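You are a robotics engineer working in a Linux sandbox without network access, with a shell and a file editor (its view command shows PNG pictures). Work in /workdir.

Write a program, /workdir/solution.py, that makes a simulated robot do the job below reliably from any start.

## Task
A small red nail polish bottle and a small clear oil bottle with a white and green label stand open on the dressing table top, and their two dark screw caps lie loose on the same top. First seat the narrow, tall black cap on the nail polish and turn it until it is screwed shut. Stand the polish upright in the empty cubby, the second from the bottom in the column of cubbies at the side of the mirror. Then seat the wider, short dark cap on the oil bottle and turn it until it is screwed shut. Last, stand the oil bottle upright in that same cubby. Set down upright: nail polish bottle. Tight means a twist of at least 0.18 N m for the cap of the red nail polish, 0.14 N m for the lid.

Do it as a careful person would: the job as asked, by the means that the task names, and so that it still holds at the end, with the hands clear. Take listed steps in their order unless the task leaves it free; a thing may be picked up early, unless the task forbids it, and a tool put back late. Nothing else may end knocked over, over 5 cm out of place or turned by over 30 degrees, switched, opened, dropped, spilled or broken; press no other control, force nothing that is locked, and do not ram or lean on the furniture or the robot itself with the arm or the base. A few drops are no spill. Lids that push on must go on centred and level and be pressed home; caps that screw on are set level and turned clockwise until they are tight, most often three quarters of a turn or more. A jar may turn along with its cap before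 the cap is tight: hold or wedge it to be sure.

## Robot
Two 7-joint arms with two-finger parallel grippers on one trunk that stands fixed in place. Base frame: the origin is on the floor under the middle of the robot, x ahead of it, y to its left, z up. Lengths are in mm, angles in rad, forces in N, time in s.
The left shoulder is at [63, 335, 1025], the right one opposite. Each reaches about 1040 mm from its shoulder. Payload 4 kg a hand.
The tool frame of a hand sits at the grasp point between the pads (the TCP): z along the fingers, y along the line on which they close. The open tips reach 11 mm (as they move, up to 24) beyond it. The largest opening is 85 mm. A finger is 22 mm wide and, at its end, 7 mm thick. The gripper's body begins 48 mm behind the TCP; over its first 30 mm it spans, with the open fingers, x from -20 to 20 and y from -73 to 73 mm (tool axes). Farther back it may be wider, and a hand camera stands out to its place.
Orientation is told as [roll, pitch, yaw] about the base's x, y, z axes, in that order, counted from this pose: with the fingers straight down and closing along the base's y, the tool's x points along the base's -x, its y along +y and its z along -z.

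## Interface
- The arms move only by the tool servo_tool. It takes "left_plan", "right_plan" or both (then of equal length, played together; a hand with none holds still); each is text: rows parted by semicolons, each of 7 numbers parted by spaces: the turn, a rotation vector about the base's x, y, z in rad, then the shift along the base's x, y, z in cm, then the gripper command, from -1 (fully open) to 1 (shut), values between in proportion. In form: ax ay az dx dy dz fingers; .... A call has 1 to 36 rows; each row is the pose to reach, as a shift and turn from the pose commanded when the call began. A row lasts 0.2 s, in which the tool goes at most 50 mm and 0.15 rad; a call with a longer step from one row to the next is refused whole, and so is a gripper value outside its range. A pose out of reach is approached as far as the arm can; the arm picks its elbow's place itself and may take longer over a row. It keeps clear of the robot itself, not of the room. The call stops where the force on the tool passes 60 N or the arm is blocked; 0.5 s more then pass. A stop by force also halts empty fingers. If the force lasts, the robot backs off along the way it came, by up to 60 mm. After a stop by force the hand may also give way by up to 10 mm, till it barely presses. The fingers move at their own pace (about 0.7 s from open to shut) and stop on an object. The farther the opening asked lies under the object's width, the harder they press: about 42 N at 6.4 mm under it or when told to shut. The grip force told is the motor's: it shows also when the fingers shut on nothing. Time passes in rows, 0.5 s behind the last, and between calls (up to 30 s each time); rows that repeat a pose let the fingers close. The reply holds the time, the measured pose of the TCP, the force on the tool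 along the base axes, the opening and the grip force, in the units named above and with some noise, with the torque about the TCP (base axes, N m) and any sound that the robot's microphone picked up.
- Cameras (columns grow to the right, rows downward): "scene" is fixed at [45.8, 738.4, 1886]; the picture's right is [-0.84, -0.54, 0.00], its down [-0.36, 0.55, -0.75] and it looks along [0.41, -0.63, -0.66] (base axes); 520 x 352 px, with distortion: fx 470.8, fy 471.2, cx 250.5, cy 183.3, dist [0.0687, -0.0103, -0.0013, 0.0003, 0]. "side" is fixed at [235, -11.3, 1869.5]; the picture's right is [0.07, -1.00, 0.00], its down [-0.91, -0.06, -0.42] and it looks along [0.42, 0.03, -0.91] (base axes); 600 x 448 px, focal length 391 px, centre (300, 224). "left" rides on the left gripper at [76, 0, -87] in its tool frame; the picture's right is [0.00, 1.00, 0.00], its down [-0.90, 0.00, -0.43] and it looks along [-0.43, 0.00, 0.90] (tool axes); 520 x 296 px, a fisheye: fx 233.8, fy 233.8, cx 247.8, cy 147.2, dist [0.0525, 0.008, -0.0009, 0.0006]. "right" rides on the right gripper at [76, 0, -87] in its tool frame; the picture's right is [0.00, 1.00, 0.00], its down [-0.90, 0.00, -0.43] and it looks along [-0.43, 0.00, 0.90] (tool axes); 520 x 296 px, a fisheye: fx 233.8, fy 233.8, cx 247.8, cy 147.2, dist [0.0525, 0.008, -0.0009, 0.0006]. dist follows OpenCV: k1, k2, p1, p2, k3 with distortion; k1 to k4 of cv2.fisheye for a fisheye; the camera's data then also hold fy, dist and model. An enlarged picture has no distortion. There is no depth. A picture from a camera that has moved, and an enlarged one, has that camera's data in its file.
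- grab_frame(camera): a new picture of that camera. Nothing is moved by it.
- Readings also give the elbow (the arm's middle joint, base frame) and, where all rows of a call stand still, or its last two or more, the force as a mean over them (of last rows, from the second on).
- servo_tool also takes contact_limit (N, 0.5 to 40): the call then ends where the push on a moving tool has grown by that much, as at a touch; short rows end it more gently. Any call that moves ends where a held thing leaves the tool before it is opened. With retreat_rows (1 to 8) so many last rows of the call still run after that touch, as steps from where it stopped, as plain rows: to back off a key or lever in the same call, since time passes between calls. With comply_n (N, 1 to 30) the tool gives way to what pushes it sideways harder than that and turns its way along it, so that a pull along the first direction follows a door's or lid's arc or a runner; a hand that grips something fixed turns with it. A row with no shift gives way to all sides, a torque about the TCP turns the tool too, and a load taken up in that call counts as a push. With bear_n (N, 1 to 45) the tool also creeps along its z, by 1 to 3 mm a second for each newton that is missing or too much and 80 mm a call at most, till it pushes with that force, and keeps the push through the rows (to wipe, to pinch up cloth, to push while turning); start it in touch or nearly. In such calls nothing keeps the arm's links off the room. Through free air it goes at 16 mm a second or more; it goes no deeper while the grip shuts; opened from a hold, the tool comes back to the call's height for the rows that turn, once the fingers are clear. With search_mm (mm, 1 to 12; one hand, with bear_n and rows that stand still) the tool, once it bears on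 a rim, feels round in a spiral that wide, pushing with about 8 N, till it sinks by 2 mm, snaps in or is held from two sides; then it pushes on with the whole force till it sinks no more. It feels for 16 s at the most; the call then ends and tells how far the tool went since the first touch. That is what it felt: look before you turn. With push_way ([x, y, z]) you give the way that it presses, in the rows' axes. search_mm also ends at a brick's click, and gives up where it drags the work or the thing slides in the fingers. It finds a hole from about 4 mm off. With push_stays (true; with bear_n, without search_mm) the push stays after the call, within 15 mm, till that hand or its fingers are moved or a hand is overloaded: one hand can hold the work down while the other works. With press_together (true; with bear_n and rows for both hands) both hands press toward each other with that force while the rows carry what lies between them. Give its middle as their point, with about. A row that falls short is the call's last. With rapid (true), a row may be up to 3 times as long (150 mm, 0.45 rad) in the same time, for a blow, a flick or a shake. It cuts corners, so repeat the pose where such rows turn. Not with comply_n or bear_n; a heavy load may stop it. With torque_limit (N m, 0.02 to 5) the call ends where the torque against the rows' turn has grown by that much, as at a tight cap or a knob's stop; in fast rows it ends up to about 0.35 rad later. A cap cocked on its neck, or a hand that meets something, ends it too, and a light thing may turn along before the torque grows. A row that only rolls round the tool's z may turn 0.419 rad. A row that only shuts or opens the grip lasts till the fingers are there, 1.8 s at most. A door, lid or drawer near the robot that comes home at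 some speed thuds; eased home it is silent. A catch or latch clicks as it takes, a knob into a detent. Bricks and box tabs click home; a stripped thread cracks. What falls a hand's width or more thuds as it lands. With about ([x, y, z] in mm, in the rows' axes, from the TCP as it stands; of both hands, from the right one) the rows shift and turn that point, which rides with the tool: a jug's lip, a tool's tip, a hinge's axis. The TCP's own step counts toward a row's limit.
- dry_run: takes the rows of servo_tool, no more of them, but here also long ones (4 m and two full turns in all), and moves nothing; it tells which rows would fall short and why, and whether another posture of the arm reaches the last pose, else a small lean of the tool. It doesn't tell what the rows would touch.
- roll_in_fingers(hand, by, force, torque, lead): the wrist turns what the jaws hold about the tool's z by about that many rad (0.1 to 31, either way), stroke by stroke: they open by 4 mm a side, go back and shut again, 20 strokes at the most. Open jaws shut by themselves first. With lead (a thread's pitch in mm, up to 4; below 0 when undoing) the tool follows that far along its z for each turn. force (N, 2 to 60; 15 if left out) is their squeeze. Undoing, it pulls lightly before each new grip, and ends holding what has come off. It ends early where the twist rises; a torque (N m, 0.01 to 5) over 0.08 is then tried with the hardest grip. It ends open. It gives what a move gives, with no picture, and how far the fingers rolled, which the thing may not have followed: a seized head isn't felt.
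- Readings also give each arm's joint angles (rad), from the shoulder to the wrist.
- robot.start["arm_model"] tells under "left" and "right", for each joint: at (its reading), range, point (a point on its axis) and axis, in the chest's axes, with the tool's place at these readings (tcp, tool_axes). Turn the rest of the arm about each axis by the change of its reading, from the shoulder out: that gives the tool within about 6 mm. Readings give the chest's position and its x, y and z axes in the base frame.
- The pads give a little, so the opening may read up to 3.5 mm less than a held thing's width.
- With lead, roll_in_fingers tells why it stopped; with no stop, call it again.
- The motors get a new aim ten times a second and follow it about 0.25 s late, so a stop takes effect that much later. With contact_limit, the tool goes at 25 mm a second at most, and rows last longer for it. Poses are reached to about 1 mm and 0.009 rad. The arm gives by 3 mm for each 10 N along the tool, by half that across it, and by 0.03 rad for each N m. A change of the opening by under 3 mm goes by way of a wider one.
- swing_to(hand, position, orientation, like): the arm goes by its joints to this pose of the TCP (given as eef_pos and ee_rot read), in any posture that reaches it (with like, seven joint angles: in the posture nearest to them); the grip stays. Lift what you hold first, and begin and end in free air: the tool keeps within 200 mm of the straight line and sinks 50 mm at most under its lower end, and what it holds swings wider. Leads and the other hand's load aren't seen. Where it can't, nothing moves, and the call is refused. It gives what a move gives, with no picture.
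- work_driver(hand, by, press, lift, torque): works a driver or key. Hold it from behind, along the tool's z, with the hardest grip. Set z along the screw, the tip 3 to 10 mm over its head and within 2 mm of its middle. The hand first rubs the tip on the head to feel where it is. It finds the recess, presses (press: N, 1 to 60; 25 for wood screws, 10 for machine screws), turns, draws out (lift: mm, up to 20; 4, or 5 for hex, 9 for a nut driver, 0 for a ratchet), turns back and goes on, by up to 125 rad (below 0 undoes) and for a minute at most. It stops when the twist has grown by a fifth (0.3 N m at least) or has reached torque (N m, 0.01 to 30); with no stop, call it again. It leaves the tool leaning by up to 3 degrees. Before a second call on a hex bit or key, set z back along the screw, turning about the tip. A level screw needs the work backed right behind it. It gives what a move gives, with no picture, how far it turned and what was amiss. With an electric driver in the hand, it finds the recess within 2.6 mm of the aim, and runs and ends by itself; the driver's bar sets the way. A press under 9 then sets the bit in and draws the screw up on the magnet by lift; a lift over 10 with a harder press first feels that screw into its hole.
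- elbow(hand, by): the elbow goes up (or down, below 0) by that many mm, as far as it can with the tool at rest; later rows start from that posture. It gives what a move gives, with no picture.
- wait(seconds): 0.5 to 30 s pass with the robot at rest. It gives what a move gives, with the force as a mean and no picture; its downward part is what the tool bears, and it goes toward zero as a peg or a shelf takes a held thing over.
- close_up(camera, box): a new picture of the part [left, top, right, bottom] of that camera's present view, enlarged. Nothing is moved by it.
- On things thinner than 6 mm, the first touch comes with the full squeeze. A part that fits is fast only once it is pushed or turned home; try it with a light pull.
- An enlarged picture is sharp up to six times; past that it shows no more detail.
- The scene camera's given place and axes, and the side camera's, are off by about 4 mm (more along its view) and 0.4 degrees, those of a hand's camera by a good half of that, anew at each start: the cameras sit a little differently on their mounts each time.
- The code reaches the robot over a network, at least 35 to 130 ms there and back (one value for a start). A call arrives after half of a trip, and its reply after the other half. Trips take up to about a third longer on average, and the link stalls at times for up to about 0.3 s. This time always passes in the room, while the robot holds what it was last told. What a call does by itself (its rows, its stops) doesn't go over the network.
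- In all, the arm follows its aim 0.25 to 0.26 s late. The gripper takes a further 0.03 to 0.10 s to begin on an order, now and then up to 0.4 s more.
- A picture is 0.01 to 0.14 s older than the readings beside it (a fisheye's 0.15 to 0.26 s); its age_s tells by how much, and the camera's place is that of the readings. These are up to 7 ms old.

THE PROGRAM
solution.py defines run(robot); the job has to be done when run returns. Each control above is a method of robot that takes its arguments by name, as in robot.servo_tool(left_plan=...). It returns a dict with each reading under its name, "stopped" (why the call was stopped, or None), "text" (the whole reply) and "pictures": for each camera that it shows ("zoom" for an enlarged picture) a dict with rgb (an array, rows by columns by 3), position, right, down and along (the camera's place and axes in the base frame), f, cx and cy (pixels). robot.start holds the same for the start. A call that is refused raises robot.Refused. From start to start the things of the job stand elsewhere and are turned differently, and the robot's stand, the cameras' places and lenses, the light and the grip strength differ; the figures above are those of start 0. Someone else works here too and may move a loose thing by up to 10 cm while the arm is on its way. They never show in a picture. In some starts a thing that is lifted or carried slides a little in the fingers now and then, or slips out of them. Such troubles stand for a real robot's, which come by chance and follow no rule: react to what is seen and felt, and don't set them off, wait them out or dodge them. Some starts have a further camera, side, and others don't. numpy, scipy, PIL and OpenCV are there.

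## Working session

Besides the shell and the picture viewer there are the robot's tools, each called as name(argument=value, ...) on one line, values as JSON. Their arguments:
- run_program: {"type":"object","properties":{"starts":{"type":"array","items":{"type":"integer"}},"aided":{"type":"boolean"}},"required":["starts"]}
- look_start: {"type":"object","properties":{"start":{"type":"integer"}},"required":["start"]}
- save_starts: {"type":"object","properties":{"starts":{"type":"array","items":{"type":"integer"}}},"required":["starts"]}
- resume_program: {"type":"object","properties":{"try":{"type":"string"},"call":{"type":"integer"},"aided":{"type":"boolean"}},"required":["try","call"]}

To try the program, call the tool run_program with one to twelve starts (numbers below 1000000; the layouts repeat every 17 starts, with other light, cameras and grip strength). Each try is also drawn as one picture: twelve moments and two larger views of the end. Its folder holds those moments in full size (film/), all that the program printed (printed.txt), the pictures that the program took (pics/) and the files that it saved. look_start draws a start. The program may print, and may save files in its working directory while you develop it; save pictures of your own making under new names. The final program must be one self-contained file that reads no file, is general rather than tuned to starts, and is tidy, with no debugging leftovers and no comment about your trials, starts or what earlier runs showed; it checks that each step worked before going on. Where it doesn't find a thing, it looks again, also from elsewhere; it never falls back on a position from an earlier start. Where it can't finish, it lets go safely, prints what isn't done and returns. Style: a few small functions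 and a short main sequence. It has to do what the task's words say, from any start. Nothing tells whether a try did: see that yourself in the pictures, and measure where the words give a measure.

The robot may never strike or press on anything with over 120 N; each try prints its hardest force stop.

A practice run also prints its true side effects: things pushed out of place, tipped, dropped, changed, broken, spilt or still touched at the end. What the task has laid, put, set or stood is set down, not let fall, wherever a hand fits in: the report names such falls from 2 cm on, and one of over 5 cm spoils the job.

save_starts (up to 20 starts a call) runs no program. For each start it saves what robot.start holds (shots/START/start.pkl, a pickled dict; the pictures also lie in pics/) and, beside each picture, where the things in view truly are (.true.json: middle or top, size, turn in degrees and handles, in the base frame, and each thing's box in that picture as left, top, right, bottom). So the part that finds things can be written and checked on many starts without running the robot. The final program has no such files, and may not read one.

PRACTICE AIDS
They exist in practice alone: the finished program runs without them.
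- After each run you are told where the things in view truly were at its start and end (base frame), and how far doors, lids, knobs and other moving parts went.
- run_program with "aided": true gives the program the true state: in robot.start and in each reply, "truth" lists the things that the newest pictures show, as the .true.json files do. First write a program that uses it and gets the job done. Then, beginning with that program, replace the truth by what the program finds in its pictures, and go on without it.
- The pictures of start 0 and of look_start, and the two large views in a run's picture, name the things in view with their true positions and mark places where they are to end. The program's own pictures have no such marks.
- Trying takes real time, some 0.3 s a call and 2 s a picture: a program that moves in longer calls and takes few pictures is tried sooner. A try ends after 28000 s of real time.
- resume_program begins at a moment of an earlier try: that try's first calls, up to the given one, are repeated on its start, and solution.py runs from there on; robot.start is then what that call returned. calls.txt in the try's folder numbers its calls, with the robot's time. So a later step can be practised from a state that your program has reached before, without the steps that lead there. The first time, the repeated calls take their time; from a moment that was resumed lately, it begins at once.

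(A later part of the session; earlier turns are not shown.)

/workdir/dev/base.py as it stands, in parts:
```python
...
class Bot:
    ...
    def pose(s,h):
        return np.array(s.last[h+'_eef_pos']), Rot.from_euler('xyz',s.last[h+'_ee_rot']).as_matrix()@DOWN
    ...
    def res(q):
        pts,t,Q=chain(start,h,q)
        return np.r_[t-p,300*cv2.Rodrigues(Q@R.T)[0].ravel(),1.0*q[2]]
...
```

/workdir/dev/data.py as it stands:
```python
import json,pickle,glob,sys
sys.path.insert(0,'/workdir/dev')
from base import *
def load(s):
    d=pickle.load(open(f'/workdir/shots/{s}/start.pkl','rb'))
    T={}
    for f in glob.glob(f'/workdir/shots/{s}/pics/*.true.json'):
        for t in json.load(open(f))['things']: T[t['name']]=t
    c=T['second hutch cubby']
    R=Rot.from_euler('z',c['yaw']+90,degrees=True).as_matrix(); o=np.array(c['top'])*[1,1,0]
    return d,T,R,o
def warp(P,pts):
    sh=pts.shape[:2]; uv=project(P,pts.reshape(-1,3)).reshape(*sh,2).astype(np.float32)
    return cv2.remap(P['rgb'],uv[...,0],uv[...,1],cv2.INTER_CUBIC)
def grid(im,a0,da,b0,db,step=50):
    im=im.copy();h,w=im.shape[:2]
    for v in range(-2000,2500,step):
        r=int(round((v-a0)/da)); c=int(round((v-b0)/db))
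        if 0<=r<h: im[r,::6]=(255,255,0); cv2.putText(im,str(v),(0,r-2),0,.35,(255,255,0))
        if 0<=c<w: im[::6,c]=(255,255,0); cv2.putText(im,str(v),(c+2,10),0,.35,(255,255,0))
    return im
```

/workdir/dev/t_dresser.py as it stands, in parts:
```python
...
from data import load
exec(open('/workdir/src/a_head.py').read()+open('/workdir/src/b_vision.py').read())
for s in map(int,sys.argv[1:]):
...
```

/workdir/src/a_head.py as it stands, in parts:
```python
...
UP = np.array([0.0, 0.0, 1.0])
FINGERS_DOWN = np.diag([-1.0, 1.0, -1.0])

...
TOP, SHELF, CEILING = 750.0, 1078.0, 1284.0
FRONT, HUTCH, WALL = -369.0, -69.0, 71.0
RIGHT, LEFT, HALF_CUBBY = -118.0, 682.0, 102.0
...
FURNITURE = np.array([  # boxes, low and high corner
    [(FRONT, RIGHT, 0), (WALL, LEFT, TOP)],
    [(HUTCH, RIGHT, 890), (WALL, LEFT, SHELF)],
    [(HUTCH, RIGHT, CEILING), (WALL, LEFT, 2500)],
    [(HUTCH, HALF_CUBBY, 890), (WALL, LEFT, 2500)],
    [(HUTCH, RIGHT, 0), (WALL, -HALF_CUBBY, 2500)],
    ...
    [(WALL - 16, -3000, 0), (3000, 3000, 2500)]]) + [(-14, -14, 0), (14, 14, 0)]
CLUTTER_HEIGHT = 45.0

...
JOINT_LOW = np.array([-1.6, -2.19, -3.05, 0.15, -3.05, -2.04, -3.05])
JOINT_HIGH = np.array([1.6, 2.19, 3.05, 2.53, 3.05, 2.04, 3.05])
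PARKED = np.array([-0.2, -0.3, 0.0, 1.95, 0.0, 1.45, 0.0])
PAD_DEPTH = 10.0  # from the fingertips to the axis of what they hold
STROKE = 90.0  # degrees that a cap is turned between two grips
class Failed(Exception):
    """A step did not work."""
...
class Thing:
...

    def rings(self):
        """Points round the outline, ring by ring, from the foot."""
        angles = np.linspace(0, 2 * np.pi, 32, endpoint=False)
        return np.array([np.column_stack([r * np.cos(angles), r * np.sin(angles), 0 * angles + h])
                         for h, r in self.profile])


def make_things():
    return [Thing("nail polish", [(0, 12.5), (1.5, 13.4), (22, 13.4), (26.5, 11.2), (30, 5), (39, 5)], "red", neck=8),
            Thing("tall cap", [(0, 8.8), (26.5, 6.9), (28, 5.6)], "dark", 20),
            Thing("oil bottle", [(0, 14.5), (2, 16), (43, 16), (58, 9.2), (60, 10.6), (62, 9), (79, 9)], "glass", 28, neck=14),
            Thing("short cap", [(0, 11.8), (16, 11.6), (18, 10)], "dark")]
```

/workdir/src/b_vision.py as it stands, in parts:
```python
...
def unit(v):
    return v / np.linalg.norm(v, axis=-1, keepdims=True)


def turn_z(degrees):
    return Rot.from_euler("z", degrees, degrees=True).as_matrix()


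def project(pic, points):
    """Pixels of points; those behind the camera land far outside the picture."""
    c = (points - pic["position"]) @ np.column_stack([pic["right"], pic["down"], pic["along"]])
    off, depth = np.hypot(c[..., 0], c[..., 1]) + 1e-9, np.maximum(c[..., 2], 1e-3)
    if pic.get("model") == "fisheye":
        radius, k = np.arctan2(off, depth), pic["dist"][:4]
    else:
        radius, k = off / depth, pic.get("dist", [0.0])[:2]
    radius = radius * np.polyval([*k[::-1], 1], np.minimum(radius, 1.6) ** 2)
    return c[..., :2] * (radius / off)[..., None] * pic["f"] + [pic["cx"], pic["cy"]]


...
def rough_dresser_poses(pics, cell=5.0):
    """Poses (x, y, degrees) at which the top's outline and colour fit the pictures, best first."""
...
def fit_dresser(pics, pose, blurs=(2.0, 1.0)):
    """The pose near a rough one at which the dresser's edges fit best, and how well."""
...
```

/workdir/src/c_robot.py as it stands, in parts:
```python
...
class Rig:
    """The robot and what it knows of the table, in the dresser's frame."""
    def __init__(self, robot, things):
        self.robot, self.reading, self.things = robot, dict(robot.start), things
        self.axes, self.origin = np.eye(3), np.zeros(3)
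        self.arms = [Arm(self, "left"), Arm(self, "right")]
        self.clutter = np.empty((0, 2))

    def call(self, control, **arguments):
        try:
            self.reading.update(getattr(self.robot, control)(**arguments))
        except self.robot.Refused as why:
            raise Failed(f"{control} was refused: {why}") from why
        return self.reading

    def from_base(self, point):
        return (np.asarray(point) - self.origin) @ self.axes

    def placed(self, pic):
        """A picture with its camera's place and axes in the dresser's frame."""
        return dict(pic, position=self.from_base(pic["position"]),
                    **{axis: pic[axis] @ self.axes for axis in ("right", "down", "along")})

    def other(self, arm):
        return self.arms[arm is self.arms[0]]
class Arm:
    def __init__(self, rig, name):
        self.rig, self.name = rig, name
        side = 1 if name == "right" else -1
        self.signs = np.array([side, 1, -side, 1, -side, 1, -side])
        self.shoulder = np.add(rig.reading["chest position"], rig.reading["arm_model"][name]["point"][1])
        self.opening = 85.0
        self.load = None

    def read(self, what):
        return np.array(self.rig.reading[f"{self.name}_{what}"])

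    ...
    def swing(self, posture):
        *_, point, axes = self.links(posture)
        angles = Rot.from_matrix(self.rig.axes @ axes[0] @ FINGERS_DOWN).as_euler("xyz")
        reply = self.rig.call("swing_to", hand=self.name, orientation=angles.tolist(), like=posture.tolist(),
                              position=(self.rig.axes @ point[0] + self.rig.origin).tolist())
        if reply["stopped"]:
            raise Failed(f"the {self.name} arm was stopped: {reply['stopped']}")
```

View /workdir/start0/pics/000_side.png

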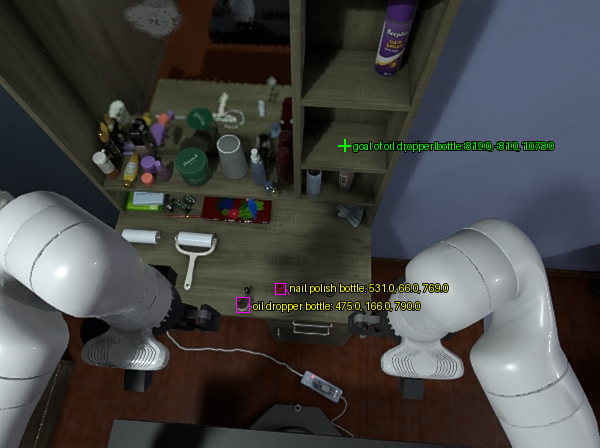

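View /workdir/start0/pics/000_scene.png

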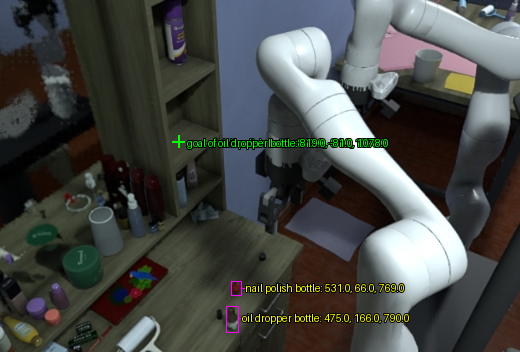

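```bash
cd /workdir; cat > /tmp/lay.py <<'E'
import sys; sys.path.insert(0,'/workdir/dev')
from data import *
for s in range(17):
    d,T,R,o=load(s)
    f=lambda p:((np.array(p)-o)@R).round()[:2]
    print(s,'robot',f([0,0,0]),'yaw',round(np.degrees(np.arctan2(R[1,0],R[0,0]))),[f(T[n]['centre']) if n in T else None for n in ('nail polish bottle','oil dropper bottle')], 'side' in d['pictures'], np.round(d['left_joint angles'],1),np.round(d['right_joint angles'],1))
E
python3 /tmp/lay.py; cat runs/010_start11/printed.txt | tail -30 | cut -c1-400
```

```text
0 robot [-819.   81.] yaw 0 [array([-288.,  147.]), array([-344.,  247.])] True [ 0.5  0.1 -0.   1.1  0.   2.   2.6] [ 0.5  0.1 -0.1  1.1  0.   1.9  2.6]
1 robot [-719. -419.] yaw -45 [array([-176.,  278.]), array([-82., 100.])] True [ 0.5  0.1 -0.1  1.   0.   2.   2.6] [ 0.5  0.1 -0.   1.1  0.   1.9  2.6]
2 robot [-669. -369.] yaw -45 [array([-129.,   -2.]), array([-146.,  162.])] True [ 0.5  0.2 -0.2  1.   0.   2.   2.5] [ 0.5  0.1 -0.   1.2  0.   1.9  2.6]
3 robot [-719. -419.] yaw -45 [array([-214.,  213.]), array([-274.,   90.])] True [ 0.5  0.2 -0.1  1.   0.   1.9  2.5] [ 0.6  0.2 -0.   1.   0.   1.9  2.5]
4 robot [-669. -369.] yaw -45 [array([-132.,  248.]), array([-163.,  -63.])] True [0.6 0.2 0.  1.  0.  1.9 2.5] [0.5 0.  0.  1.2 0.  1.9 2.6]
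5 robot [-769.  181.] yaw 0 [array([-290.,  201.]), array([-286.,  -58.])] True [ 0.8  0.3  0.2  0.8 -0.1  2.   2.5] [ 1.3 -0.1  0.7  1.3  0.1  1.9  2.6]
6 robot [-619. -419.] yaw -45 [array([-270.,   74.]), array([-339.,   60.])] True [ 1.5 -0.1  0.9  1.3  0.1  1.9  2.6] [ 0.6  0.2 -0.   0.8  0.   2.1  2.5]
7 robot [-669. -369.] yaw -45 [array([-93.,  99.]), array([-324.,  140.])] True [ 0.4  0.1 -0.1  1.1  0.   1.9  2.6] [ 0.5  0.1 -0.1  1.1  0.   1.9  2.5]
8 robot [-819.   81.] yaw -45 [array([-244.,  138.]), array([-255.,  247.])] True [-1.9 -0.2 -1.5  1.6 -0.2  1.6 -2.8] [ 1.7 -0.4  1.   1.3  0.4  2.   2.6]
9 robot [-769.  131.] yaw 0 [array([-282.,  146.]), array([-214.,  126.])] True [ 0.6  0.2 -0.   1.   0.   1.9  2.5] [ 0.5  0.  -0.   1.2  0.   1.9  2.6]
10 robot [-669. -470.] yaw -45 [array([-175.,  313.]), array([-344.,  -57.])] True [ 0.4  0.1 -0.1  1.1  0.   1.9  2.6] [ 0.6  0.2 -0.   1.   0.   1.9  2.5]
11 robot [-869.  131.] yaw 0 [array([-320.,  294.]), array([-318.,   86.])] True [ 0.5  0.2 -0.2  1.   0.   2.   2.5] [ 0.5  0.1 -0.1  1.1  0.   1.9  2.6]
12 robot [-569. -369.] yaw -45 [array([-233.,  -35.]), array([-140.,  249.])] True [ 0.4  0.1 -0.1  1.2  0.   1.9  2.6] [ 0.6  0.2 -0.1  1.   0.   1.9  2.5]
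13 robot [-669. -369.] yaw -45 [array([-213.,  122.]), array([-307.,  -65.])] True [ 0.6  0.1 -0.   1.1  0.   1.9  2.6] [ 0.5  0.1 -0.1  1.1  0.   1.9  2.6]
14 robot [-669. -369.] yaw -45 [array([-332.,  319.]), array([-312.,  134.])] True [ 0.5  0.  -0.   1.2  0.   1.9  2.6] [ 0.6  0.2 -0.   0.9  0.   2.   2.5]
15 robot [-719. -419.] yaw -45 [array([-288.,  146.]), array([-231.,  259.])] True [ 0.5  0.1 -0.   1.2  0.   1.9  2.6] [ 0.6  0.2 -0.1  1.   0.   1.9  2.5]
16 robot [-669. -369.] yaw -45 [array([-334.,   -9.]), array([-296.,   49.])] True [ 0.6  0.1 -0.   1.1  0.   1.9  2.6] [ 0.5  0.1 -0.1  1.1  0.   1.9  2.5]
      [([550.0, 165.0, 769.0], 151.0, 0), ([549.0, 165.0, 796.0], 40.0, 0)]
open (array([ 0.012, -0.02 ]), array([0.013, 0.026]), [-1.33, 0.55, -0.01], array([550.3, 165.1, 766.6]), 17.3)
shut (array([-0.01 , -0.018]), array([0.014, 0.01 ]), [-1.3, 0.94, 0.19], array([550.3, 165.1, 766.6]), 17.3)
0 -2.702 (array([0.006, 0.   ]), array([0.005, 0.015]), [-0.45, 0.4, 0.14], array([550.1, 165.2, 766.6]), 17.3)
1 -2.782 (array([ 0.022, -0.032]), array([0.026, 0.015]), [-1.23, 0.67, 0.29], array([550.3, 165.2, 766.6]), 17.3)
      [([550.0, 165.0, 770.0], 151.0, 0), ([550.0, 165.0, 796.0], 31.0, 0)]
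2 -2.855 (array([ 0.022, -0.05 ]), array([0.013, 0.022]), [-1.95, 2.07, -0.04], array([550.7, 164.7, 767.1]), 17.3)
3 -2.936 (array([ 0.068, -0.082]), array([0.012, 0.018]), [-1.87, 1.27, 0.08], array([550.5, 164.9, 766.7]), 17.3)
      [([550.0, 165.0, 770.0], 151.0, 0), ([550.0, 165.0, 796.0], 22.0, 0)]
4 -3.014 (array([ 0.138, -0.15 ]), array([0.013, 0.02 ]), [-2.01, -0.6, -0.95], array([550.3, 165.1, 767.1]), 17.3)
5 -3.1 (array([ 0.186, -0.182]), array([0.015, 0.012]), [0.99, 0.27, 0.2], array([549.8, 164.7, 766.8]), 17.3)
      [([550.0, 165.0, 770.0], 150.0, 0), ([550.0, 165.0, 795.0], 13.0, 0)]
6 3.112 (array([ 0.216, -0.254]), array([0.021, 0.012]), [-1.52, 1.22, 0.17], array([550.4, 164.6, 766.8]), 17.3)
7 3.03 (array([ 0.18 , -0.198]), array([0.018, 0.004]), [-1.25, 0.79, 0.22], array([550.4, 164.7, 767. ]), 17.3)
      [([550.0, 164.0, 770.0], 146.0, 1), ([550.0, 164.0, 795.0], 4.0, 1)]
8 2.944 (array([ 0.136, -0.122]), array([0.008, 0.019]), [-1.88, 1.08, -0.02], array([550.4, 164.9, 767.3]), 17.5)
9 2.873 (array([ 0.266, -0.28 ]), array([0.014, 0.033]), [-1.53, 1.22, 0.16], array([550.3, 164.9, 767.4]), 17.5)
      [([550.0, 164.0, 770.0], 138.0, 1), ([550.0, 164.0, 795.0], -5.0, 1)]
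10 2.794 (array([ 0.288, -0.288]), array([0.021, 0.024]), [-0.82, 0.27, -0.01], array([550.1, 165. , 767.4]), 17.5)
11 2.714 (array([ 0.298, -0.296]), array([0.012, 0.02 ]), [-0.33, 1.43, 0.1], array([550.4, 164.4, 767.4]), 17.5)
      [([549.0, 164.0, 770.0], 137.0, 0), ([550.0, 164.0, 795.0], -14.0, 0)]
open (array([-0.002, -0.004]), array([0.023, 0.032]), [0.42, -0.72, 0.13], array([549.8, 165.1, 767.3]), 17.1)
shut (array([0.01 , 0.016]), array([0.011, 0.021]), [0.38, -0.59, -0.06], array([549.8, 165.1, 767.3]), 17.1)
      [([549.0, 165.0, 770.0], 138.0, 0), ([549.0, 165.0, 795.0], -12.0, 0)]
roll left 331.8 [549.9, 165.3, 808.8] [0.005, -0.009, -2.799] F [0.0, -0.7, -0.1] T [0.01, -0.02, 0.0] w 27.1 0.1 the twist at the wrist rose to the torque asked for | fingers rolled: 0.105 / strokes: 3 / stopped: the twist at the wrist rose to the torque asked for
      [([549.0, 165.0, 769.0], 137.0, 0), ([549.0, 165.0, 795.0], -15.0, 0)]
roll left 344.2 [549.9, 164.8, 809.0] [0.003, -0.009, -2.908] F [-0.3, -0.3, 1.0] T [0.01, -0.05, -0.02] w 26.6 0.0 the twist at the wrist rose to the torque asked for | fingers rolled: 0.035 / strokes: 2 / stopped: the twist at the wrist rose to the torque asked for
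      [([549.0, 164.0, 769.0], 137.0, 0), ([549.0, 164.0, 795.0], -15.0, 0)]
roll left 352.2 [549.4, 164.6, 808.5] [0.009, -0.003, 2.376] F [-0.4, -0.9, 0.1] T [0.0, -0.02, 0.02] w 26.6 0.1 None | fingers rolled: 0.995 / strokes: 1
      [([549.0, 164.0, 769.0], 136.0, 0), ([549.0, 164.0, 795.0], -16.0, 0)]
```

```bash
cd /workdir; python3 - <<'E'
import re
h=open('src/a_head.py').read()
old=h[h.index('    def rings(self):'):h.index('def make_things')]
new='''    def surface(self, spacing, sides):
        """Points all over it, from the foot, as (ring, side, 3)."""
        heights = np.linspace(0, self.height, 2 + int(self.height / spacing))[:, None]
        radii, angles = np.interp(heights, *zip(*self.profile)), np.arange(sides) * 2 * np.pi / sides
        return np.dstack([radii * np.cos(angles), radii * np.sin(angles), heights + 0 * angles])

    @functools.cached_property
    def points(self):
        return self.surface(9, 12).reshape(-1, 3)


'''
h=h.replace(old,new)
h=h.replace('CLUTTER_HEIGHT = 45.0','CLUTTER_HEIGHTS = (TOP + 5, TOP + 25, TOP + 45)')
open('src/a_head.py','w').write(h)
v=open('src/b_vision.py').read()
v=v.replace('''    return Rot.from_euler("z", degrees, degrees=True).as_matrix()
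''','''    cos, sin = np.cos(np.radians(degrees)), np.sin(np.radians(degrees))
    return np.array([[cos, -sin, 0], [sin, cos, 0], [0, 0, 1]])
''')
open('src/b_vision.py','w').write(v)
r=open('src/c_robot.py').read()
r=r.replace('self.clutter = np.empty((0, 2))','self.clutter = NOTHING')
open('src/c_robot.py','w').write(r)
h=open('src/a_head.py').read()
h=h.replace('FINGERS_DOWN =','NOTHING = np.empty((0, 3))\nFINGERS_DOWN =',1)
open('src/a_head.py','w').write(h)
E
cat > src/d_plan.py <<'E'


# ---------------------------------------------------------------- room to move

def finger_reach(opening):
    """How far the fingertips stand beyond the tool point."""
    return np.sqrt(57 ** 2 - (opening / 2 - 5) ** 2) - 33.5


def hand_boxes(opening):
    """Boxes round the fingers, the camera and the housings, in the tool's frame."""
    tip, inner = finger_reach(opening), opening / 2
    finger = [[(-11, inner, tip - 40), (11, inner + 13, tip)],
              [(-14, inner, tip - 55), (14, inner + 33, tip - 39)],
              [(-18, 0, -92), (18, 65 + opening / 8, tip - 68)]]
    return np.sort(finger + [np.multiply(box, [1, -1, 1]) for box in finger]
                   + [[(-54, -18, -124), (-31, 18, -86)], [(63, -14, -118), (89, 14, -86)],
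                      [(89, -14, -118), (100, 14, -98)], [(37, -48, -170), (82, 48, -142)]], axis=1)


@functools.cache
def hand_points(opening):
    return np.concatenate([list(itertools.product(*(np.linspace(a, b, 2 + int(abs(b - a) / 30))
                                                    for a, b in zip(*box)))) for box in hand_boxes(opening)])


def arm_balls(links):
    """Middles and radii of balls that fill the arm, in each of its postures."""
    shoulder, elbow, wrist, point, axes = links
    balls = np.concatenate([np.linspace(shoulder, elbow, 9), np.linspace(elbow, wrist, 7),
                            np.linspace(wrist, point - 135 * axes[:, :, 2], 7)])
    return balls.reshape(-1, 3), np.repeat([60, 55, 42], np.multiply([9, 7, 7], len(point)))


def box_gaps(points, boxes):
    """Distance of each point from the nearest box."""
    beyond = np.maximum(np.maximum(boxes[:, 0, :, None] - points.T, points.T - boxes[:, 1, :, None]), 0)
    return np.sqrt(np.square(beyond).sum(1).min(0))


def obstacles(arm, other, ignore):
    """Middles and radii of balls for the other arm in its posture, the trunk and all that is on the table."""
    rig = arm.rig
    links = rig.other(arm).links(other)
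    balls, radii = arm_balls(links)
    trunk = rig.from_base(np.linspace([0, 0, 700], [0, 0, 1800], 30))
    points = np.vstack([links[3] + hand_points(40) @ links[4][0].T, rig.clutter]
                       + [thing.foot + thing.points for thing in rig.things
                          if thing is not ignore and thing.foot is not None])
    return np.vstack([balls, trunk, points]), np.concatenate([radii, [40] * len(trunk), [1] * len(points)])


def slack(arm, postures, opening, other, ignore=None, load=NOTHING, spare=0.0):
    """1 where the arm has ample room all along the postures, down to 0 where it has none."""
    if postures is None:
        return 0.0
    *_, point, axes = links = arm.links(postures)
    hand, load = (np.concatenate(point[:, None] + points @ axes.swapaxes(1, 2))
                  for points in (hand_points(round(opening)), load))
    balls, radii = arm_balls(links)
    balls, radii = np.vstack([balls, load]), np.append(radii, np.zeros(len(load)))
    if min(box_gaps(hand, FURNITURE).min(), (box_gaps(balls, FURNITURE) - radii).min()) < 1.5 + spare:
        return 0.0
    middles, sizes = obstacles(arm, other, ignore)
    gap = ((cdist(balls, middles) - sizes).min(1) - radii).min()
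    step, near = np.nonzero(cdist(point - 70 * axes[:, :, 2], middles) - sizes < 170 + spare)
    local = np.einsum("ni,nij->nj", middles[near] - point[step], axes[step])
    gap = (box_gaps(local, hand_boxes(opening)) - sizes[near]).min(initial=gap)
    return float(np.clip((gap - spare - 1) / 10, 0, 1))


def along(arm, poses, bend):
    """Postures along straight moves through the poses, or None if the joints can't follow."""
    points, axes = [], []
    for (p, a), (q, b) in zip(poses, poses[1:] or poses):
        turn = cv2.Rodrigues(b @ a.T)[0].ravel()
        steps = np.linspace(0, 1, 2 + int(max(np.linalg.norm(q - p) / 16, np.linalg.norm(turn) / 0.2)))
        points += [p + (q - p) * step for step in steps]
        axes += [cv2.Rodrigues(turn * step)[0] @ a for step in steps]
    postures = arm.postures(np.array(points), np.array(axes), bend)
    if (postures is None or (postures < JOINT_LOW + 0.1).any() or (postures > JOINT_HIGH - 0.1).any()
            or abs(postures[:, 5]).min() < 0.25 or abs(np.diff(postures, axis=0)).max() > 0.5):
        return None
    return postures


def best(options):
    """Of (slack, option) pairs, the first with ample room, else the one with the most."""
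    winner = (0.0, None)
    for option in options:
        if option[0] > winner[0]:
            winner = option
        if winner[0] >= 1:
            break
    return winner


def routes(arm, goal):
    """Free ways by the joints to a posture: the straight one first, then ever wider detours."""
    start, other = arm.read("joint angles"), arm.rig.other(arm).read("joint angles")

    def free(a, b):
        postures = np.linspace(a, b, 3 + int(abs(b - a).max() / 0.07))[1:]
        return (arm.links(postures)[3][:, 2].min() > TOP + 70
                and slack(arm, postures, arm.opening, other, spare=15) > 0)

    if free(start, goal):
        yield [start, goal]
    random = np.random.default_rng(0)
    for spread in np.linspace(0.1, 0.8, 300):
        detour = (random.normal(size=(2, 7)) * [1, 0.7, 0, 1, 1, 1, 0.5] - [0, 1, 0, 0, 0, 0, 0]) * spread
        first, second = np.clip([start, goal] + detour, JOINT_LOW + 0.1, JOINT_HIGH - 0.1)
        if free(start, first) and free(second, goal) and free(first, second):
            yield [start, first, second, goal]


def travel(arm, goal):
    """Swing the empty hand to a posture, in hops short enough to keep to the checked way."""
    for attempt in range(4):
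        if abs(arm.read("joint angles") - goal).max() < 0.05:
            return
        route = next(itertools.islice(routes(arm, goal), attempt, None), [])
        with contextlib.suppress(Failed):
            for a, b in zip(route, route[1:]):
                for posture in np.linspace(a, b, 2 + int(abs(b - a)[:6].max() / 0.9))[1:]:
                    arm.swing(posture)
            if route:
                return
    raise Failed(f"the {arm.name} arm found no free way")


# ---------------------------------------------------------------- choosing grips

def hand_axes(heading, dip):
    """Tool axes for fingers that point along a heading, 'dip' degrees down, the camera on top."""
    cos, sin = np.cos(np.radians(dip)), np.sin(np.radians(dip))
    return turn_z(heading) @ [[sin, 0, cos], [0, -1, 0], [cos, 0, -sin]]


@dataclass
class Grip:
    """A way to take a thing that stands at 'foot'."""
    arm: Arm
    thing: Thing
    foot: np.ndarray
    heading: float
    dip: float
    bend: int

    @property
    def opening(self):
        return self.thing.width + 16

    @property
    def axes(self):
        return hand_axes(self.heading, self.dip)

    @property
    def point(self):
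        dip = np.radians(self.dip)
        height = max(self.thing.grip_height, 4 + PAD_DEPTH * np.sin(dip) + 11 * np.cos(dip))
        return self.foot + UP * height - self.axes[:, 2] * (finger_reach(self.thing.width) - PAD_DEPTH)

    @property
    def way_in(self):
        """Tool points: in free air, just short of the thing, and round it."""
        short = self.point - self.axes[:, 2] * (self.thing.width / 2 + 42)
        back = -45 * turn_z(self.heading)[:, 0] * (self.dip < 80)
        return [short + back + UP * (70 if self.foot[2] < SHELF else 20), short, self.point]

    @functools.cached_property
    def postures(self):
        return along(self.arm, [(point, self.axes) for point in self.way_in], self.bend)

    @property
    def strain(self):
        """How far the joints are from the middle of their ranges."""
        return np.square(self.postures[-1] - [0, 0, 0, 1.4, 0, self.bend, 0]) @ [0, 0, 0, 2, 0.3, 1, 0.2]

    def slack(self, other=PARKED):
        if self.postures is None or not slack(self.arm, self.postures[:1], self.opening, other, spare=16):
            return 0.0
        return slack(self.arm, self.postures, self.opening, other, ignore=self.thing)


def grips(arms, thing, foot, dips, other=PARKED):
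    """The possible grips as (slack, grip), those that suit the joints best first."""
    found = [Grip(arm, thing, foot, heading, dip, bend) for arm in arms for dip in dips for bend in (-1, 1)
             for heading in (range(-180, 180, 15) if dip > 80 else range(-75, 121, 15))]
    for grip in sorted((grip for grip in found if grip.postures is not None), key=lambda grip: grip.strain):
        if room := grip.slack(other):
            yield room, grip


def carry_way(grip, point, axes, other=PARKED):
    """(slack, poses) of the lowest good way to bring the gripped thing to just over a tool pose."""
    thing, start = grip.thing, grip.point
    load = (thing.points + grip.foot - start) @ grip.axes

    def option(lift):
        if point[2] > SHELF:
            before = point + UP * 20 - 120 * unit(axes[:, 2] * [1, 1, 0])
            way = [(start + UP * lift, grip.axes), (before, axes), (point + UP * 20, axes)]
        else:
            height = max(start[2], point[2]) + lift
            way = [(np.append(start[:2], height), grip.axes), (np.append(point[:2], height), axes)]
        postures = along(grip.arm, [(start + UP * 5, grip.axes)] + way, grip.bend)
        return slack(grip.arm, postures, thing.width, other, thing, load), way

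    return best(map(option, (15, 50, 100, 160)))


def plan_carry(rig, thing, places):
    """A grip, a way and a last grip that bring a thing to one of the places."""
    def options():
        takes = list(grips(rig.arms, thing, thing.foot, (25, 40, 60)))
        for place in places:
            puts = list(grips(rig.arms, thing, place, {take.dip for _, take in takes}))
            pairs = [(min(a, b), take, put) for a, take in takes for b, put in puts
                     if (take.arm, take.dip, take.bend) == (put.arm, put.dip, put.bend)]
            pairs.sort(key=lambda pair: (-pair[0], abs(pair[1].heading - pair[2].heading) > 45))
            for room, take, put in pairs[:12]:
                way_room, way = carry_way(take, put.point, put.axes)
                yield min(room, way_room), (take, way, put)

    room, plan = best(options())
    if not room:
        raise Failed(f"no way to carry the {thing.name}")
    return plan


def free_places(rig, thing, places):
    """Those of the places where the thing would stand well clear of all else, the nearest first."""
    taken = np.vstack([t.foot for t in rig.things if t is not thing and t.foot is not None] + [rig.clutter])
    return sorted((np.array(place, float) for place in places if cdist([place], taken).min() > 55),
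                  key=lambda place: np.linalg.norm(place - thing.foot))


def turning_grips(hold, cap):
    """(slack, grip) for the other hand on the cap as it sits on the held bottle, a whole stroke long."""
    arm, bottle = hold.arm.rig.other(hold.arm), hold.thing
    for offset in (0, 30, -30, 60, -60, 90, -90):
        grip = Grip(arm, cap, hold.foot + UP * (bottle.height - bottle.neck), hold.heading + offset, 90, 1)
        stroke = [(grip.way_in[0], grip.axes), (grip.point, grip.axes)] + [
            (grip.point, turn_z(degrees) @ grip.axes) for degrees in (STROKE / 2, -STROKE / 2 - 20)]
        room = slack(arm, along(arm, stroke, 1), cap.width + 10, hold.postures[-1], ignore=bottle)
        if room and slack(arm, grip.postures[:1], grip.opening, hold.postures[-1], spare=16):
            yield room, grip


def plan_workplace(rig, bottle, cap):
    """Grips for holding the bottle, level and so at the table's edge, and for turning the cap."""
    edge = ([(FRONT + 50, y, TOP) for y in np.arange(RIGHT + 50, LEFT - 50, 35)]
            + [(x, RIGHT + 50, TOP) for x in np.arange(FRONT + 85, HUTCH - 120, 35)])
    here = [bottle.foot] if min(bottle.foot[0] - FRONT, bottle.foot[1] - RIGHT) > 22 else []
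    takes = [grip for _, grip in grips(rig.arms, cap, cap.foot, [90])]

    def options(holders, cap_stays):
        for place in here + free_places(rig, bottle, edge):
            for room, hold in grips(holders, bottle, place, [10]):
                turn_room, turn = best(turning_grips(hold, cap))
                if turn_room and cap_stays:
                    room = min(room, best((take.slack(hold.postures[-1]), take)
                                          for take in takes if take.arm is turn.arm)[0])
                yield min(room, turn_room), (hold, turn)

    room, plan = best(options([arm for arm in rig.arms if any(take.arm is not arm for take in takes)], True))
    if room < 0.5:
        room, plan = best(options(rig.arms, False))
    if not room:
        raise Failed(f"no place where both hands reach the {bottle.name}")
    return plan
E
cat > dev/t_plan.py <<'E'
import sys,time; sys.path.insert(0,'/workdir/dev')
from data import load
exec(''.join(open('/workdir/src/'+f).read() for f in ['a_head.py','b_vision.py','c_robot.py','d_plan.py']))
class Fake:
    Refused=RuntimeError
def clutter():
    B=[(-310,-195,410,435),(-200,-125,358,490),(-175,-125,535,662),(-82,-69,200,670),(-68,-50,-88,-10)]
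    return np.array([(x,y,z) for a,b,c,d in B for x in np.arange(a,b+1,12) for y in np.arange(c,d+1,12) for z in CLUTTER_HEIGHTS],float)
def gs(g): return f'{g.arm.name} {g.foot.round()[:2]} h{g.heading} d{g.dip} b{g.bend}'
def setup(s):
    d,T,R,o=load(s); f=Fake(); f.start=d
    things=make_things(); rig=Rig(f,things); rig.axes,rig.origin=R,o; rig.clutter=clutter()
    for t,n in ((things[0],'nail polish bottle'),(things[2],'oil dropper bottle')): t.foot=rig.from_base(T[n]['centre'])*[1,1,0]+UP*TOP
    things[1].foot=np.array([-299,241,TOP]); things[3].foot=np.array([-289,1,TOP])
    return rig,things
if __name__=='__main__':
  for s in map(int,sys.argv[1:]):
    rig,things=setup(s)
    print('start',s,rig.from_base([0,0,0]).round(),things[0].foot.round(),things[2].foot.round())
    for bottle,cap in (things[:2],things[2:]):
      t0=time.time()
      try:
        hold,turn=plan_workplace(rig,bottle,cap); print('   hold',gs(hold),'%.2f'%hold.slack(),'turn',turn.arm.name,turn.heading-hold.heading,'%.2f'%best(turning_grips(hold,cap))[0],'t%.1f'%(time.time()-t0),end='')
        if hold.foot is not bottle.foot:
            a,w,b=plan_carry(rig,bottle,[hold.foot]); print(' | carry',gs(a),b.heading,'lift',round(w[0][0][2]-a.point[2]),'%.2f'%a.slack(),end=''); bottle.foot=hold.foot
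        r,g=best(grips([turn.arm],cap,cap.foot,[90],hold.postures[-1])); print(' | cap %.2f'%r,end='')
        rig.things=[t for t in rig.things if t is not cap]
        a,w,b=plan_carry(rig,bottle,[np.array([-28,y,SHELF]) for y in ((45,35,-45,-35) if bottle is things[0] else np.sign(bottle0)*np.array([-25,-15,-35]))]); print(' | shelve',gs(a),gs(b),'%.2f'%b.slack(),'t%.1f'%(time.time()-t0)); bottle.foot=b.foot; bottle0=b.foot[1]
      except Failed as e: print('  FAILED',e,'t%.1f'%(time.time()-t0)); bottle0=45
E
timeout 300 python3 -u dev/t_plan.py 11 0 7
```

```text
start 11 [-869.  131.    0.] [-320.  294.  750.] [-318.   86.  750.]
   hold right [-319.  527.] h30 d10 b-1 1.00 turn left 90 0.58 t5.4 | carry right [-320.  294.] h15 d25 b-1 30 lift 100 1.00 | cap 1.00 | shelve right [-319.  527.] h30 d25 b-1 right [-28.  45.] h30 d25 b-1 1.00 t6.8
   hold left [-318.   86.] h15 d10 b-1 1.00 turn right 0 1.00 t0.3 | cap 1.00 | shelve left [-318.   86.] h0 d25 b-1 left [-28. -35.] h-15 d25 b-1 1.00 t1.6
start 0 [-819.   81.    0.] [-288.  147.  750.] [-344.  247.  750.]
   hold right [-284.  -68.] h105 d10 b-1 1.00 turn left -90 0.58 t2.2 | carry right [-288.  147.] h-30 d60 b1 -75 lift 50 1.00 | cap 1.00 | shelve left [-284.  -68.] h0 d25 b-1 left [-28.  35.] h15 d25 b-1 1.00 t3.7
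   hold right [-344.  247.] h30 d10 b-1 1.00 turn left 0 1.00 t0.2 | cap 1.00 | shelve right [-344.  247.] h30 d25 b-1 right [-28. -35.] h-15 d25 b-1 0.69 t1.9
start 7 [-669. -369.    0.] [-93.  99. 750.] [-324.  140.  750.]
   hold right [-319.   72.] h15 d10 b1 1.00 turn left 90 0.58 t1.1 | carry right [-93.  99.] h45 d25 b-1 30 lift 50 1.00 | cap 1.00 | shelve right [-319.   72.] h30 d25 b-1 right [-28.  45.] h30 d25 b-1 1.00 t2.4
   hold right [-324.  140.] h45 d10 b-1 1.00 turn left 0 1.00 t0.2 | cap 1.00 | shelve left [-324.  140.] h-30 d25 b-1 left [-28. -35.] h-15 d25 b-1 1.00 t1.8
```

```bash
cd /workdir; cat > /tmp/t2.py <<'E'
import sys; sys.path.insert(0,'/workdir/dev')
from t_plan import *
rig,things=setup(11); b,cap=things[:2]
hold=next(grips([rig.arms[1]],b,b.foot,[10]))[1]; print(gs(hold),hold.point)
arm=rig.arms[0]
g=Grip(arm,cap,hold.foot+UP*(b.height-b.neck),hold.heading,90,1); print(g.point)
HB=hand_boxes(27)
for off in range(-180,180,15):
    A=hand_axes(hold.heading+off,90); res=[]
    for k,bx in enumerate(HB):
        pts=np.array(list(itertools.product(*(np.linspace(a,c,8) for a,c in zip(*bx)))))
        W=hold.point+pts@hold.axes.T; L=(W-g.point)@A
        for j,b2 in enumerate(hand_boxes(27.6)): res.append((round(box_gaps(L,b2[None]).min(),1),k,j))
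    print(off,sorted(res)[:3])
E
python3 /tmp/t2.py; ls runs/005_start11 runs/005_start11/pics runs/004_start7 runs/003_start7 runs/002_start0
```

```text
right [-320.  294.] h15 d10 b-1 [-332.24988546  290.71765308  768.80554841]
[-320.          294.          814.37319228]
-180 [(np.float64(11.9), 0, 3), (np.float64(11.9), 3, 0), (np.float64(16.3), 1, 3)]
-165 [(np.float64(10.6), 4, 0), (np.float64(10.9), 3, 0), (np.float64(12.5), 0, 3)]
-150 [(np.float64(7.0), 4, 0), (np.float64(9.9), 3, 0), (np.float64(13.2), 0, 3)]
-135 [(np.float64(6.3), 4, 0), (np.float64(9.2), 3, 0), (np.float64(14.0), 0, 3)]
-120 [(np.float64(6.7), 4, 0), (np.float64(9.8), 3, 0), (np.float64(14.4), 7, 2)]
-105 [(np.float64(6.5), 4, 0), (np.float64(9.6), 3, 0), (np.float64(10.7), 1, 0)]
-90 [(np.float64(6.5), 1, 0), (np.float64(6.5), 4, 0), (np.float64(9.3), 0, 0)]
-75 [(np.float64(6.5), 1, 0), (np.float64(9.6), 0, 0), (np.float64(10.7), 4, 0)]
-60 [(np.float64(6.7), 1, 0), (np.float64(9.8), 0, 0), (np.float64(14.4), 7, 2)]
-45 [(np.float64(6.3), 1, 0), (np.float64(9.2), 0, 0), (np.float64(14.0), 3, 3)]
-30 [(np.float64(7.0), 1, 0), (np.float64(9.9), 0, 0), (np.float64(13.2), 3, 3)]
-15 [(np.float64(10.6), 1, 0), (np.float64(10.9), 0, 0), (np.float64(12.5), 3, 3)]
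0 [(np.float64(11.9), 0, 0), (np.float64(11.9), 3, 3), (np.float64(16.3), 1, 0)]
15 [(np.float64(10.6), 4, 3), (np.float64(10.9), 3, 3), (np.float64(12.5), 0, 0)]
30 [(np.float64(7.0), 4, 3), (np.float64(9.9), 3, 3), (np.float64(13.2), 0, 0)]
45 [(np.float64(6.3), 4, 3), (np.float64(9.2), 3, 3), (np.float64(14.0), 0, 0)]
60 [(np.float64(6.7), 4, 3), (np.float64(9.8), 3, 3), (np.float64(14.4), 7, 5)]
75 [(np.float64(6.5), 4, 3), (np.float64(9.6), 3, 3), (np.float64(10.7), 1, 3)]
90 [(np.float64(6.5), 1, 3), (np.float64(6.5), 4, 3), (np.float64(9.3), 0, 3)]
105 [(np.float64(6.5), 1, 3), (np.float64(9.6), 0, 3), (np.float64(10.7), 4, 3)]
120 [(np.float64(6.7), 1, 3), (np.float64(9.8), 0, 3), (np.float64(14.4), 7, 5)]
135 [(np.float64(6.3), 1, 3), (np.float64(9.2), 0, 3), (np.float64(14.0), 3, 0)]
150 [(np.float64(7.0), 1, 3), (np.float64(9.9), 0, 3), (np.float64(13.2), 3, 0)]
165 [(np.float64(10.6), 1, 3), (np.float64(10.9), 0, 3), (np.float64(12.5), 3, 0)]
runs/002_start0:
calls.txt
film
film.png
grip_side.pkl
grip_side.png
pics
printed.txt
r0.pkl
r0.png
r0_oil.pkl
r0_oil.png
r0_oilcap.pkl
r0_oilcap.png
r0_polish.pkl
r0_polish.png
solution.py

runs/003_start7:
calls.txt
film
film.png
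g0_open.pkl
g0_open.png
g0_shut.pkl
g0_shut.png
g1_open.pkl
g1_open.png
g1_shut.pkl
g1_shut.png
pics
printed.txt
s_ocap.pkl
s_ocap.png
s_oil.pkl
s_oil.png
s_pcap.pkl
s_pcap.png
s_polish.pkl
s_polish.png
solution.py

runs/004_start7:
calls.txt
film
film.png
g0_open.pkl
g0_open.png
g0_open_w.pkl
g0_open_w.png
g0_shut.pkl
g0_shut.png
g0_shut_w.pkl
g0_shut_w.png
g1_open.pkl
g1_open.png
g1_open_w.pkl
g1_open_w.png
g1_shut.pkl
g1_shut.png
g1_shut_w.pkl
g1_shut_w.png
l0.pkl
l0.png
pics
printed.txt
s_ocap.pkl
s_ocap.png
s_oil.pkl
s_oil.png
s_pcap.pkl
s_pcap.png
s_polish.pkl
s_polish.png
scene.pkl
scene.png
solution.py

runs/005_start11:
c_hand.pkl
c_hand.png
c_hover.pkl
c_hover.png
c_pre.pkl
c_pre.png
calls.txt
film
film.png
h_hover.pkl
h_hover.png
h_pre.pkl
h_pre.png
lw.pkl
lw.png
pics
printed.txt
rw.pkl
rw.png
side.pkl
side.png
solution.py

runs/005_start11/pics:
000_left.json
000_left.png
000_right.json
000_right.png
000_scene.json
000_scene.png
000_side.json
000_side.png
005_zoom.json
005_zoom.png
010_zoom.json
010_zoom.png
016_zoom.json
016_zoom.png
024_zoom.json
024_zoom.png
025_zoom.json
025_zoom.png
026_left.json
026_left.png
027_right.json
027_right.png
028_side.json
028_side.png
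```

```bash
cd /workdir; cat dev/mont.py; python3 dev/mont.py /tmp/m.png 4 0.75 runs/005_start11/{h_pre,h_hover,c_pre,c_hover,c_hand}.png runs/002_start0/{r0_oil,r0_oilcap,r0_polish}.png runs/004_start7/{s_ocap,s_oil,s_pcap,s_polish}.png
```

```text
import sys
from PIL import Image, ImageDraw
out,cols,scale=sys.argv[1],int(sys.argv[2]),float(sys.argv[3])
fs=sys.argv[4:]
ims=[Image.open(f).convert('RGB') for f in fs]
ims=[i.resize((int(i.width*scale),int(i.height*scale)),Image.LANCZOS) for i in ims]
w=max(i.width for i in ims);h=max(i.height for i in ims)
M=Image.new('RGB',(cols*w,-(-len(ims)//cols)*h))
for k,i in enumerate(ims):
    ImageDraw.Draw(i).text((2,2),fs[k][-34:],fill=(255,255,0)); M.paste(i,((k%cols)*w,(k//cols)*h))
M.save(out)
```

View /tmp/m.png

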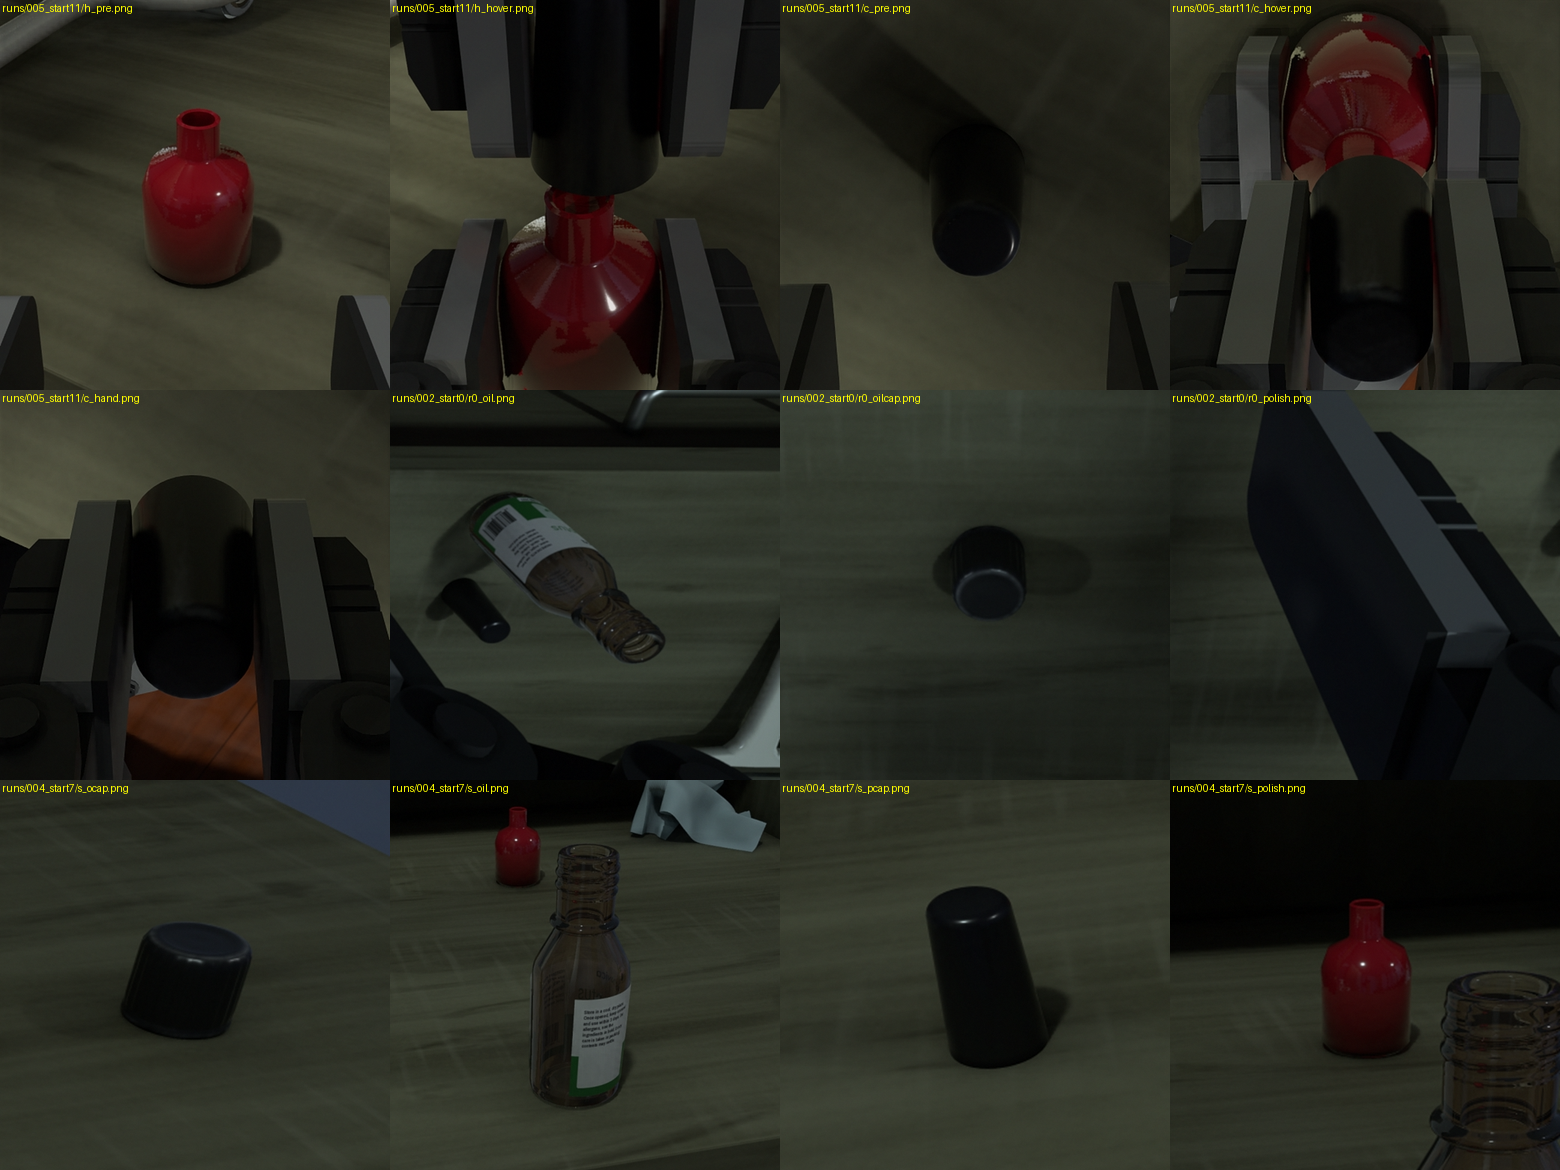

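```bash
cd /workdir; python3 - <<'E'
r=open('src/c_robot.py').read()
r=r.replace('''        self.load = None
''','''        self.camera = seen_from(rig.reading["pictures"][name], self.point, self.axes)
''')
r=r.replace('''    def placed(self, pic):
        """A picture with its camera's place and axes in the dresser's frame."""
        return dict(pic, position=self.from_base(pic["position"]),
                    **{axis: pic[axis] @ self.axes for axis in ("right", "down", "along")})

''','')
r+='''
    def picture(self):
        pic = self.rig.call("grab_frame", camera=self.name)["pictures"][self.name]
        return seen_from(pic, self.rig.origin, self.rig.axes)

    def close_up(self, target, reach):
        """An enlarged picture of what lies within 'reach' of the target."""
        local = (target - self.point) @ self.axes
        rows, columns = self.camera["rgb"].shape[:2]
        half = np.clip(self.camera["f"] * np.arctan(reach / np.linalg.norm(local - self.camera["position"])),
                       30, rows / 2)
        middle = np.clip(project(self.camera, local), half, [columns - half, rows - half])
        box = [int(v) for v in (*middle - half, *middle + half)]
        pic = self.rig.call("close_up", camera=self.name, box=box)["pictures"]["zoom"]
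        return seen_from(pic, self.rig.origin, self.rig.axes)
'''
open('src/c_robot.py','w').write(r)
v=open('src/b_vision.py').read()
v=v.replace('''def project(pic''','''def seen_from(pic, origin, axes):
    """The picture with its camera's place and axes told in another frame."""
    return dict(pic, position=(pic["position"] - origin) @ axes,
                **{axis: pic[axis] @ axes for axis in ("right", "down", "along")})


def project(pic''',1)
open('src/b_vision.py','w').write(v)
p=open('src/d_plan.py').read()
p=p.replace('''            yield room, grip


def plan_workplace''','''            yield min(2.5 * room, 1), grip  # the hands know each other's place well


def plan_workplace''')
p=p.replace('''# ---------------------------------------------------------------- choosing grips''','''def viewpoint(arm, targets, earlier):
    """A posture from which the hand's camera sees the targets well, away from earlier places."""
    postures = arm.rig.random.uniform([-1.2, -0.5, 0, 0.5, -1.3, 0.3, -2.8], [1.2, 1, 0, 2.3, 1.3, 1.9, 2.8], (20000, 7))
    *_, point, axes = arm.links(postures)
    camera = point + axes @ arm.camera["position"]
    u, v = np.moveaxis(project(arm.camera, (targets - point[:, None]) @ axes), -1, 0)
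    rays = camera[:, None] - targets
    seen = (abs(u - arm.camera["cx"]) < 220) & (v > 15) & (v < FINGER_ROW) & (abs(unit(rays)[..., 2] - 0.73) < 0.23)
    cost = (np.linalg.norm(rays, axis=2).mean(1) / 200 - 8 * seen.mean(1)
            + 0.15 * np.linalg.norm(postures - arm.read("joint angles"), axis=1)
            + 2 * np.exp(-cdist(camera, earlier) / 200).sum(1) + 99 * (point[:, 2] < TOP + 180))
    other = arm.rig.other(arm).read("joint angles")
    for posture in postures[np.argsort(cost)[:300]]:
        if slack(arm, posture, arm.opening, other, spare=40):
            return posture
    raise Failed(f"no place for the {arm.name} hand to look from")


# ---------------------------------------------------------------- choosing grips''')
p=p.replace('''    random = np.random.default_rng(0)
''','').replace('(random.normal','(arm.rig.random.normal')
p=p.replace('''    for attempt in range(4):
        if abs(arm.read("joint angles") - goal).max() < 0.05:
            return
        route = next(itertools.islice(routes(arm, goal), attempt, None), [])''','''    for attempt in range(4):
        if abs(arm.read("joint angles") - goal).max() < 0.05:
            return
        route = next(itertools.islice(routes(arm, goal), attempt, None), [])''')
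open('src/d_plan.py','w').write(p)
r=open('src/c_robot.py').read()
r=r.replace('''        self.clutter = NOTHING
''','''        self.clutter = NOTHING
        self.random = np.random.default_rng(0)
''')
open('src/c_robot.py','w').write(r)
h=open('src/a_head.py').read()
h=h.replace('PAD_DEPTH =','FINGER_ROW = 180  # the fingers hide a hand camera\'s picture below it\nPAD_DEPTH =',1)
open('src/a_head.py','w').write(h)
E
cat > dev/x1.py <<'E'

import pickle,time
def run(robot):
    rig=Rig(robot,make_things())
    pics=[robot.start['pictures'][n] for n in ('left','right','scene')]
    score,pose=fit_dresser(pics,np.array(rough_dresser_poses(pics)[0]))
    rig.axes,rig.origin=turn_z(pose[2]),np.array([*pose[:2],0])
    print(score,pose)
    out=dict(pose=pose,start=pics,views=[])
    targets=np.array([(x,y,TOP) for x in (FRONT+10,(FRONT+HUTCH)/2,HUTCH) for y in (-100,50,200,350,500)],float)
    for arm in rig.arms: travel(arm,PARKED); print(arm.name,'parked',rig.reading['time_s'],arm.read('joint angles'))
    earlier=NOTHING
    for arm in rig.arms:
        q=viewpoint(arm,targets,earlier); travel(arm,q); print(arm.name,q.round(2),arm.read('joint angles'),rig.reading['time_s'],arm.point)
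        V=[arm.picture()]+[arm.close_up(np.array([-215,y,TOP+15]),200) for y in (10,260,520)]
        earlier=np.vstack([earlier,V[0]['position']]); out['views'].append(V)
        out.setdefault('truth',[]).append(rig.reading.get('truth'))
        travel(arm,PARKED)
    pickle.dump(out,open('survey.pkl','wb'))
E
cat > dev/build.sh <<'E'
#!/bin/bash
# build.sh [extra files]: concatenates the sources into solution.py
cd /workdir; cat src/*.py "$@" > solution.py; python3 -c "import ast;ast.parse(open('/workdir/solution.py').read())"; wc -l solution.py
E
chmod +x dev/build.sh; dev/build.sh dev/x1.py
```

```text
625 solution.py
```

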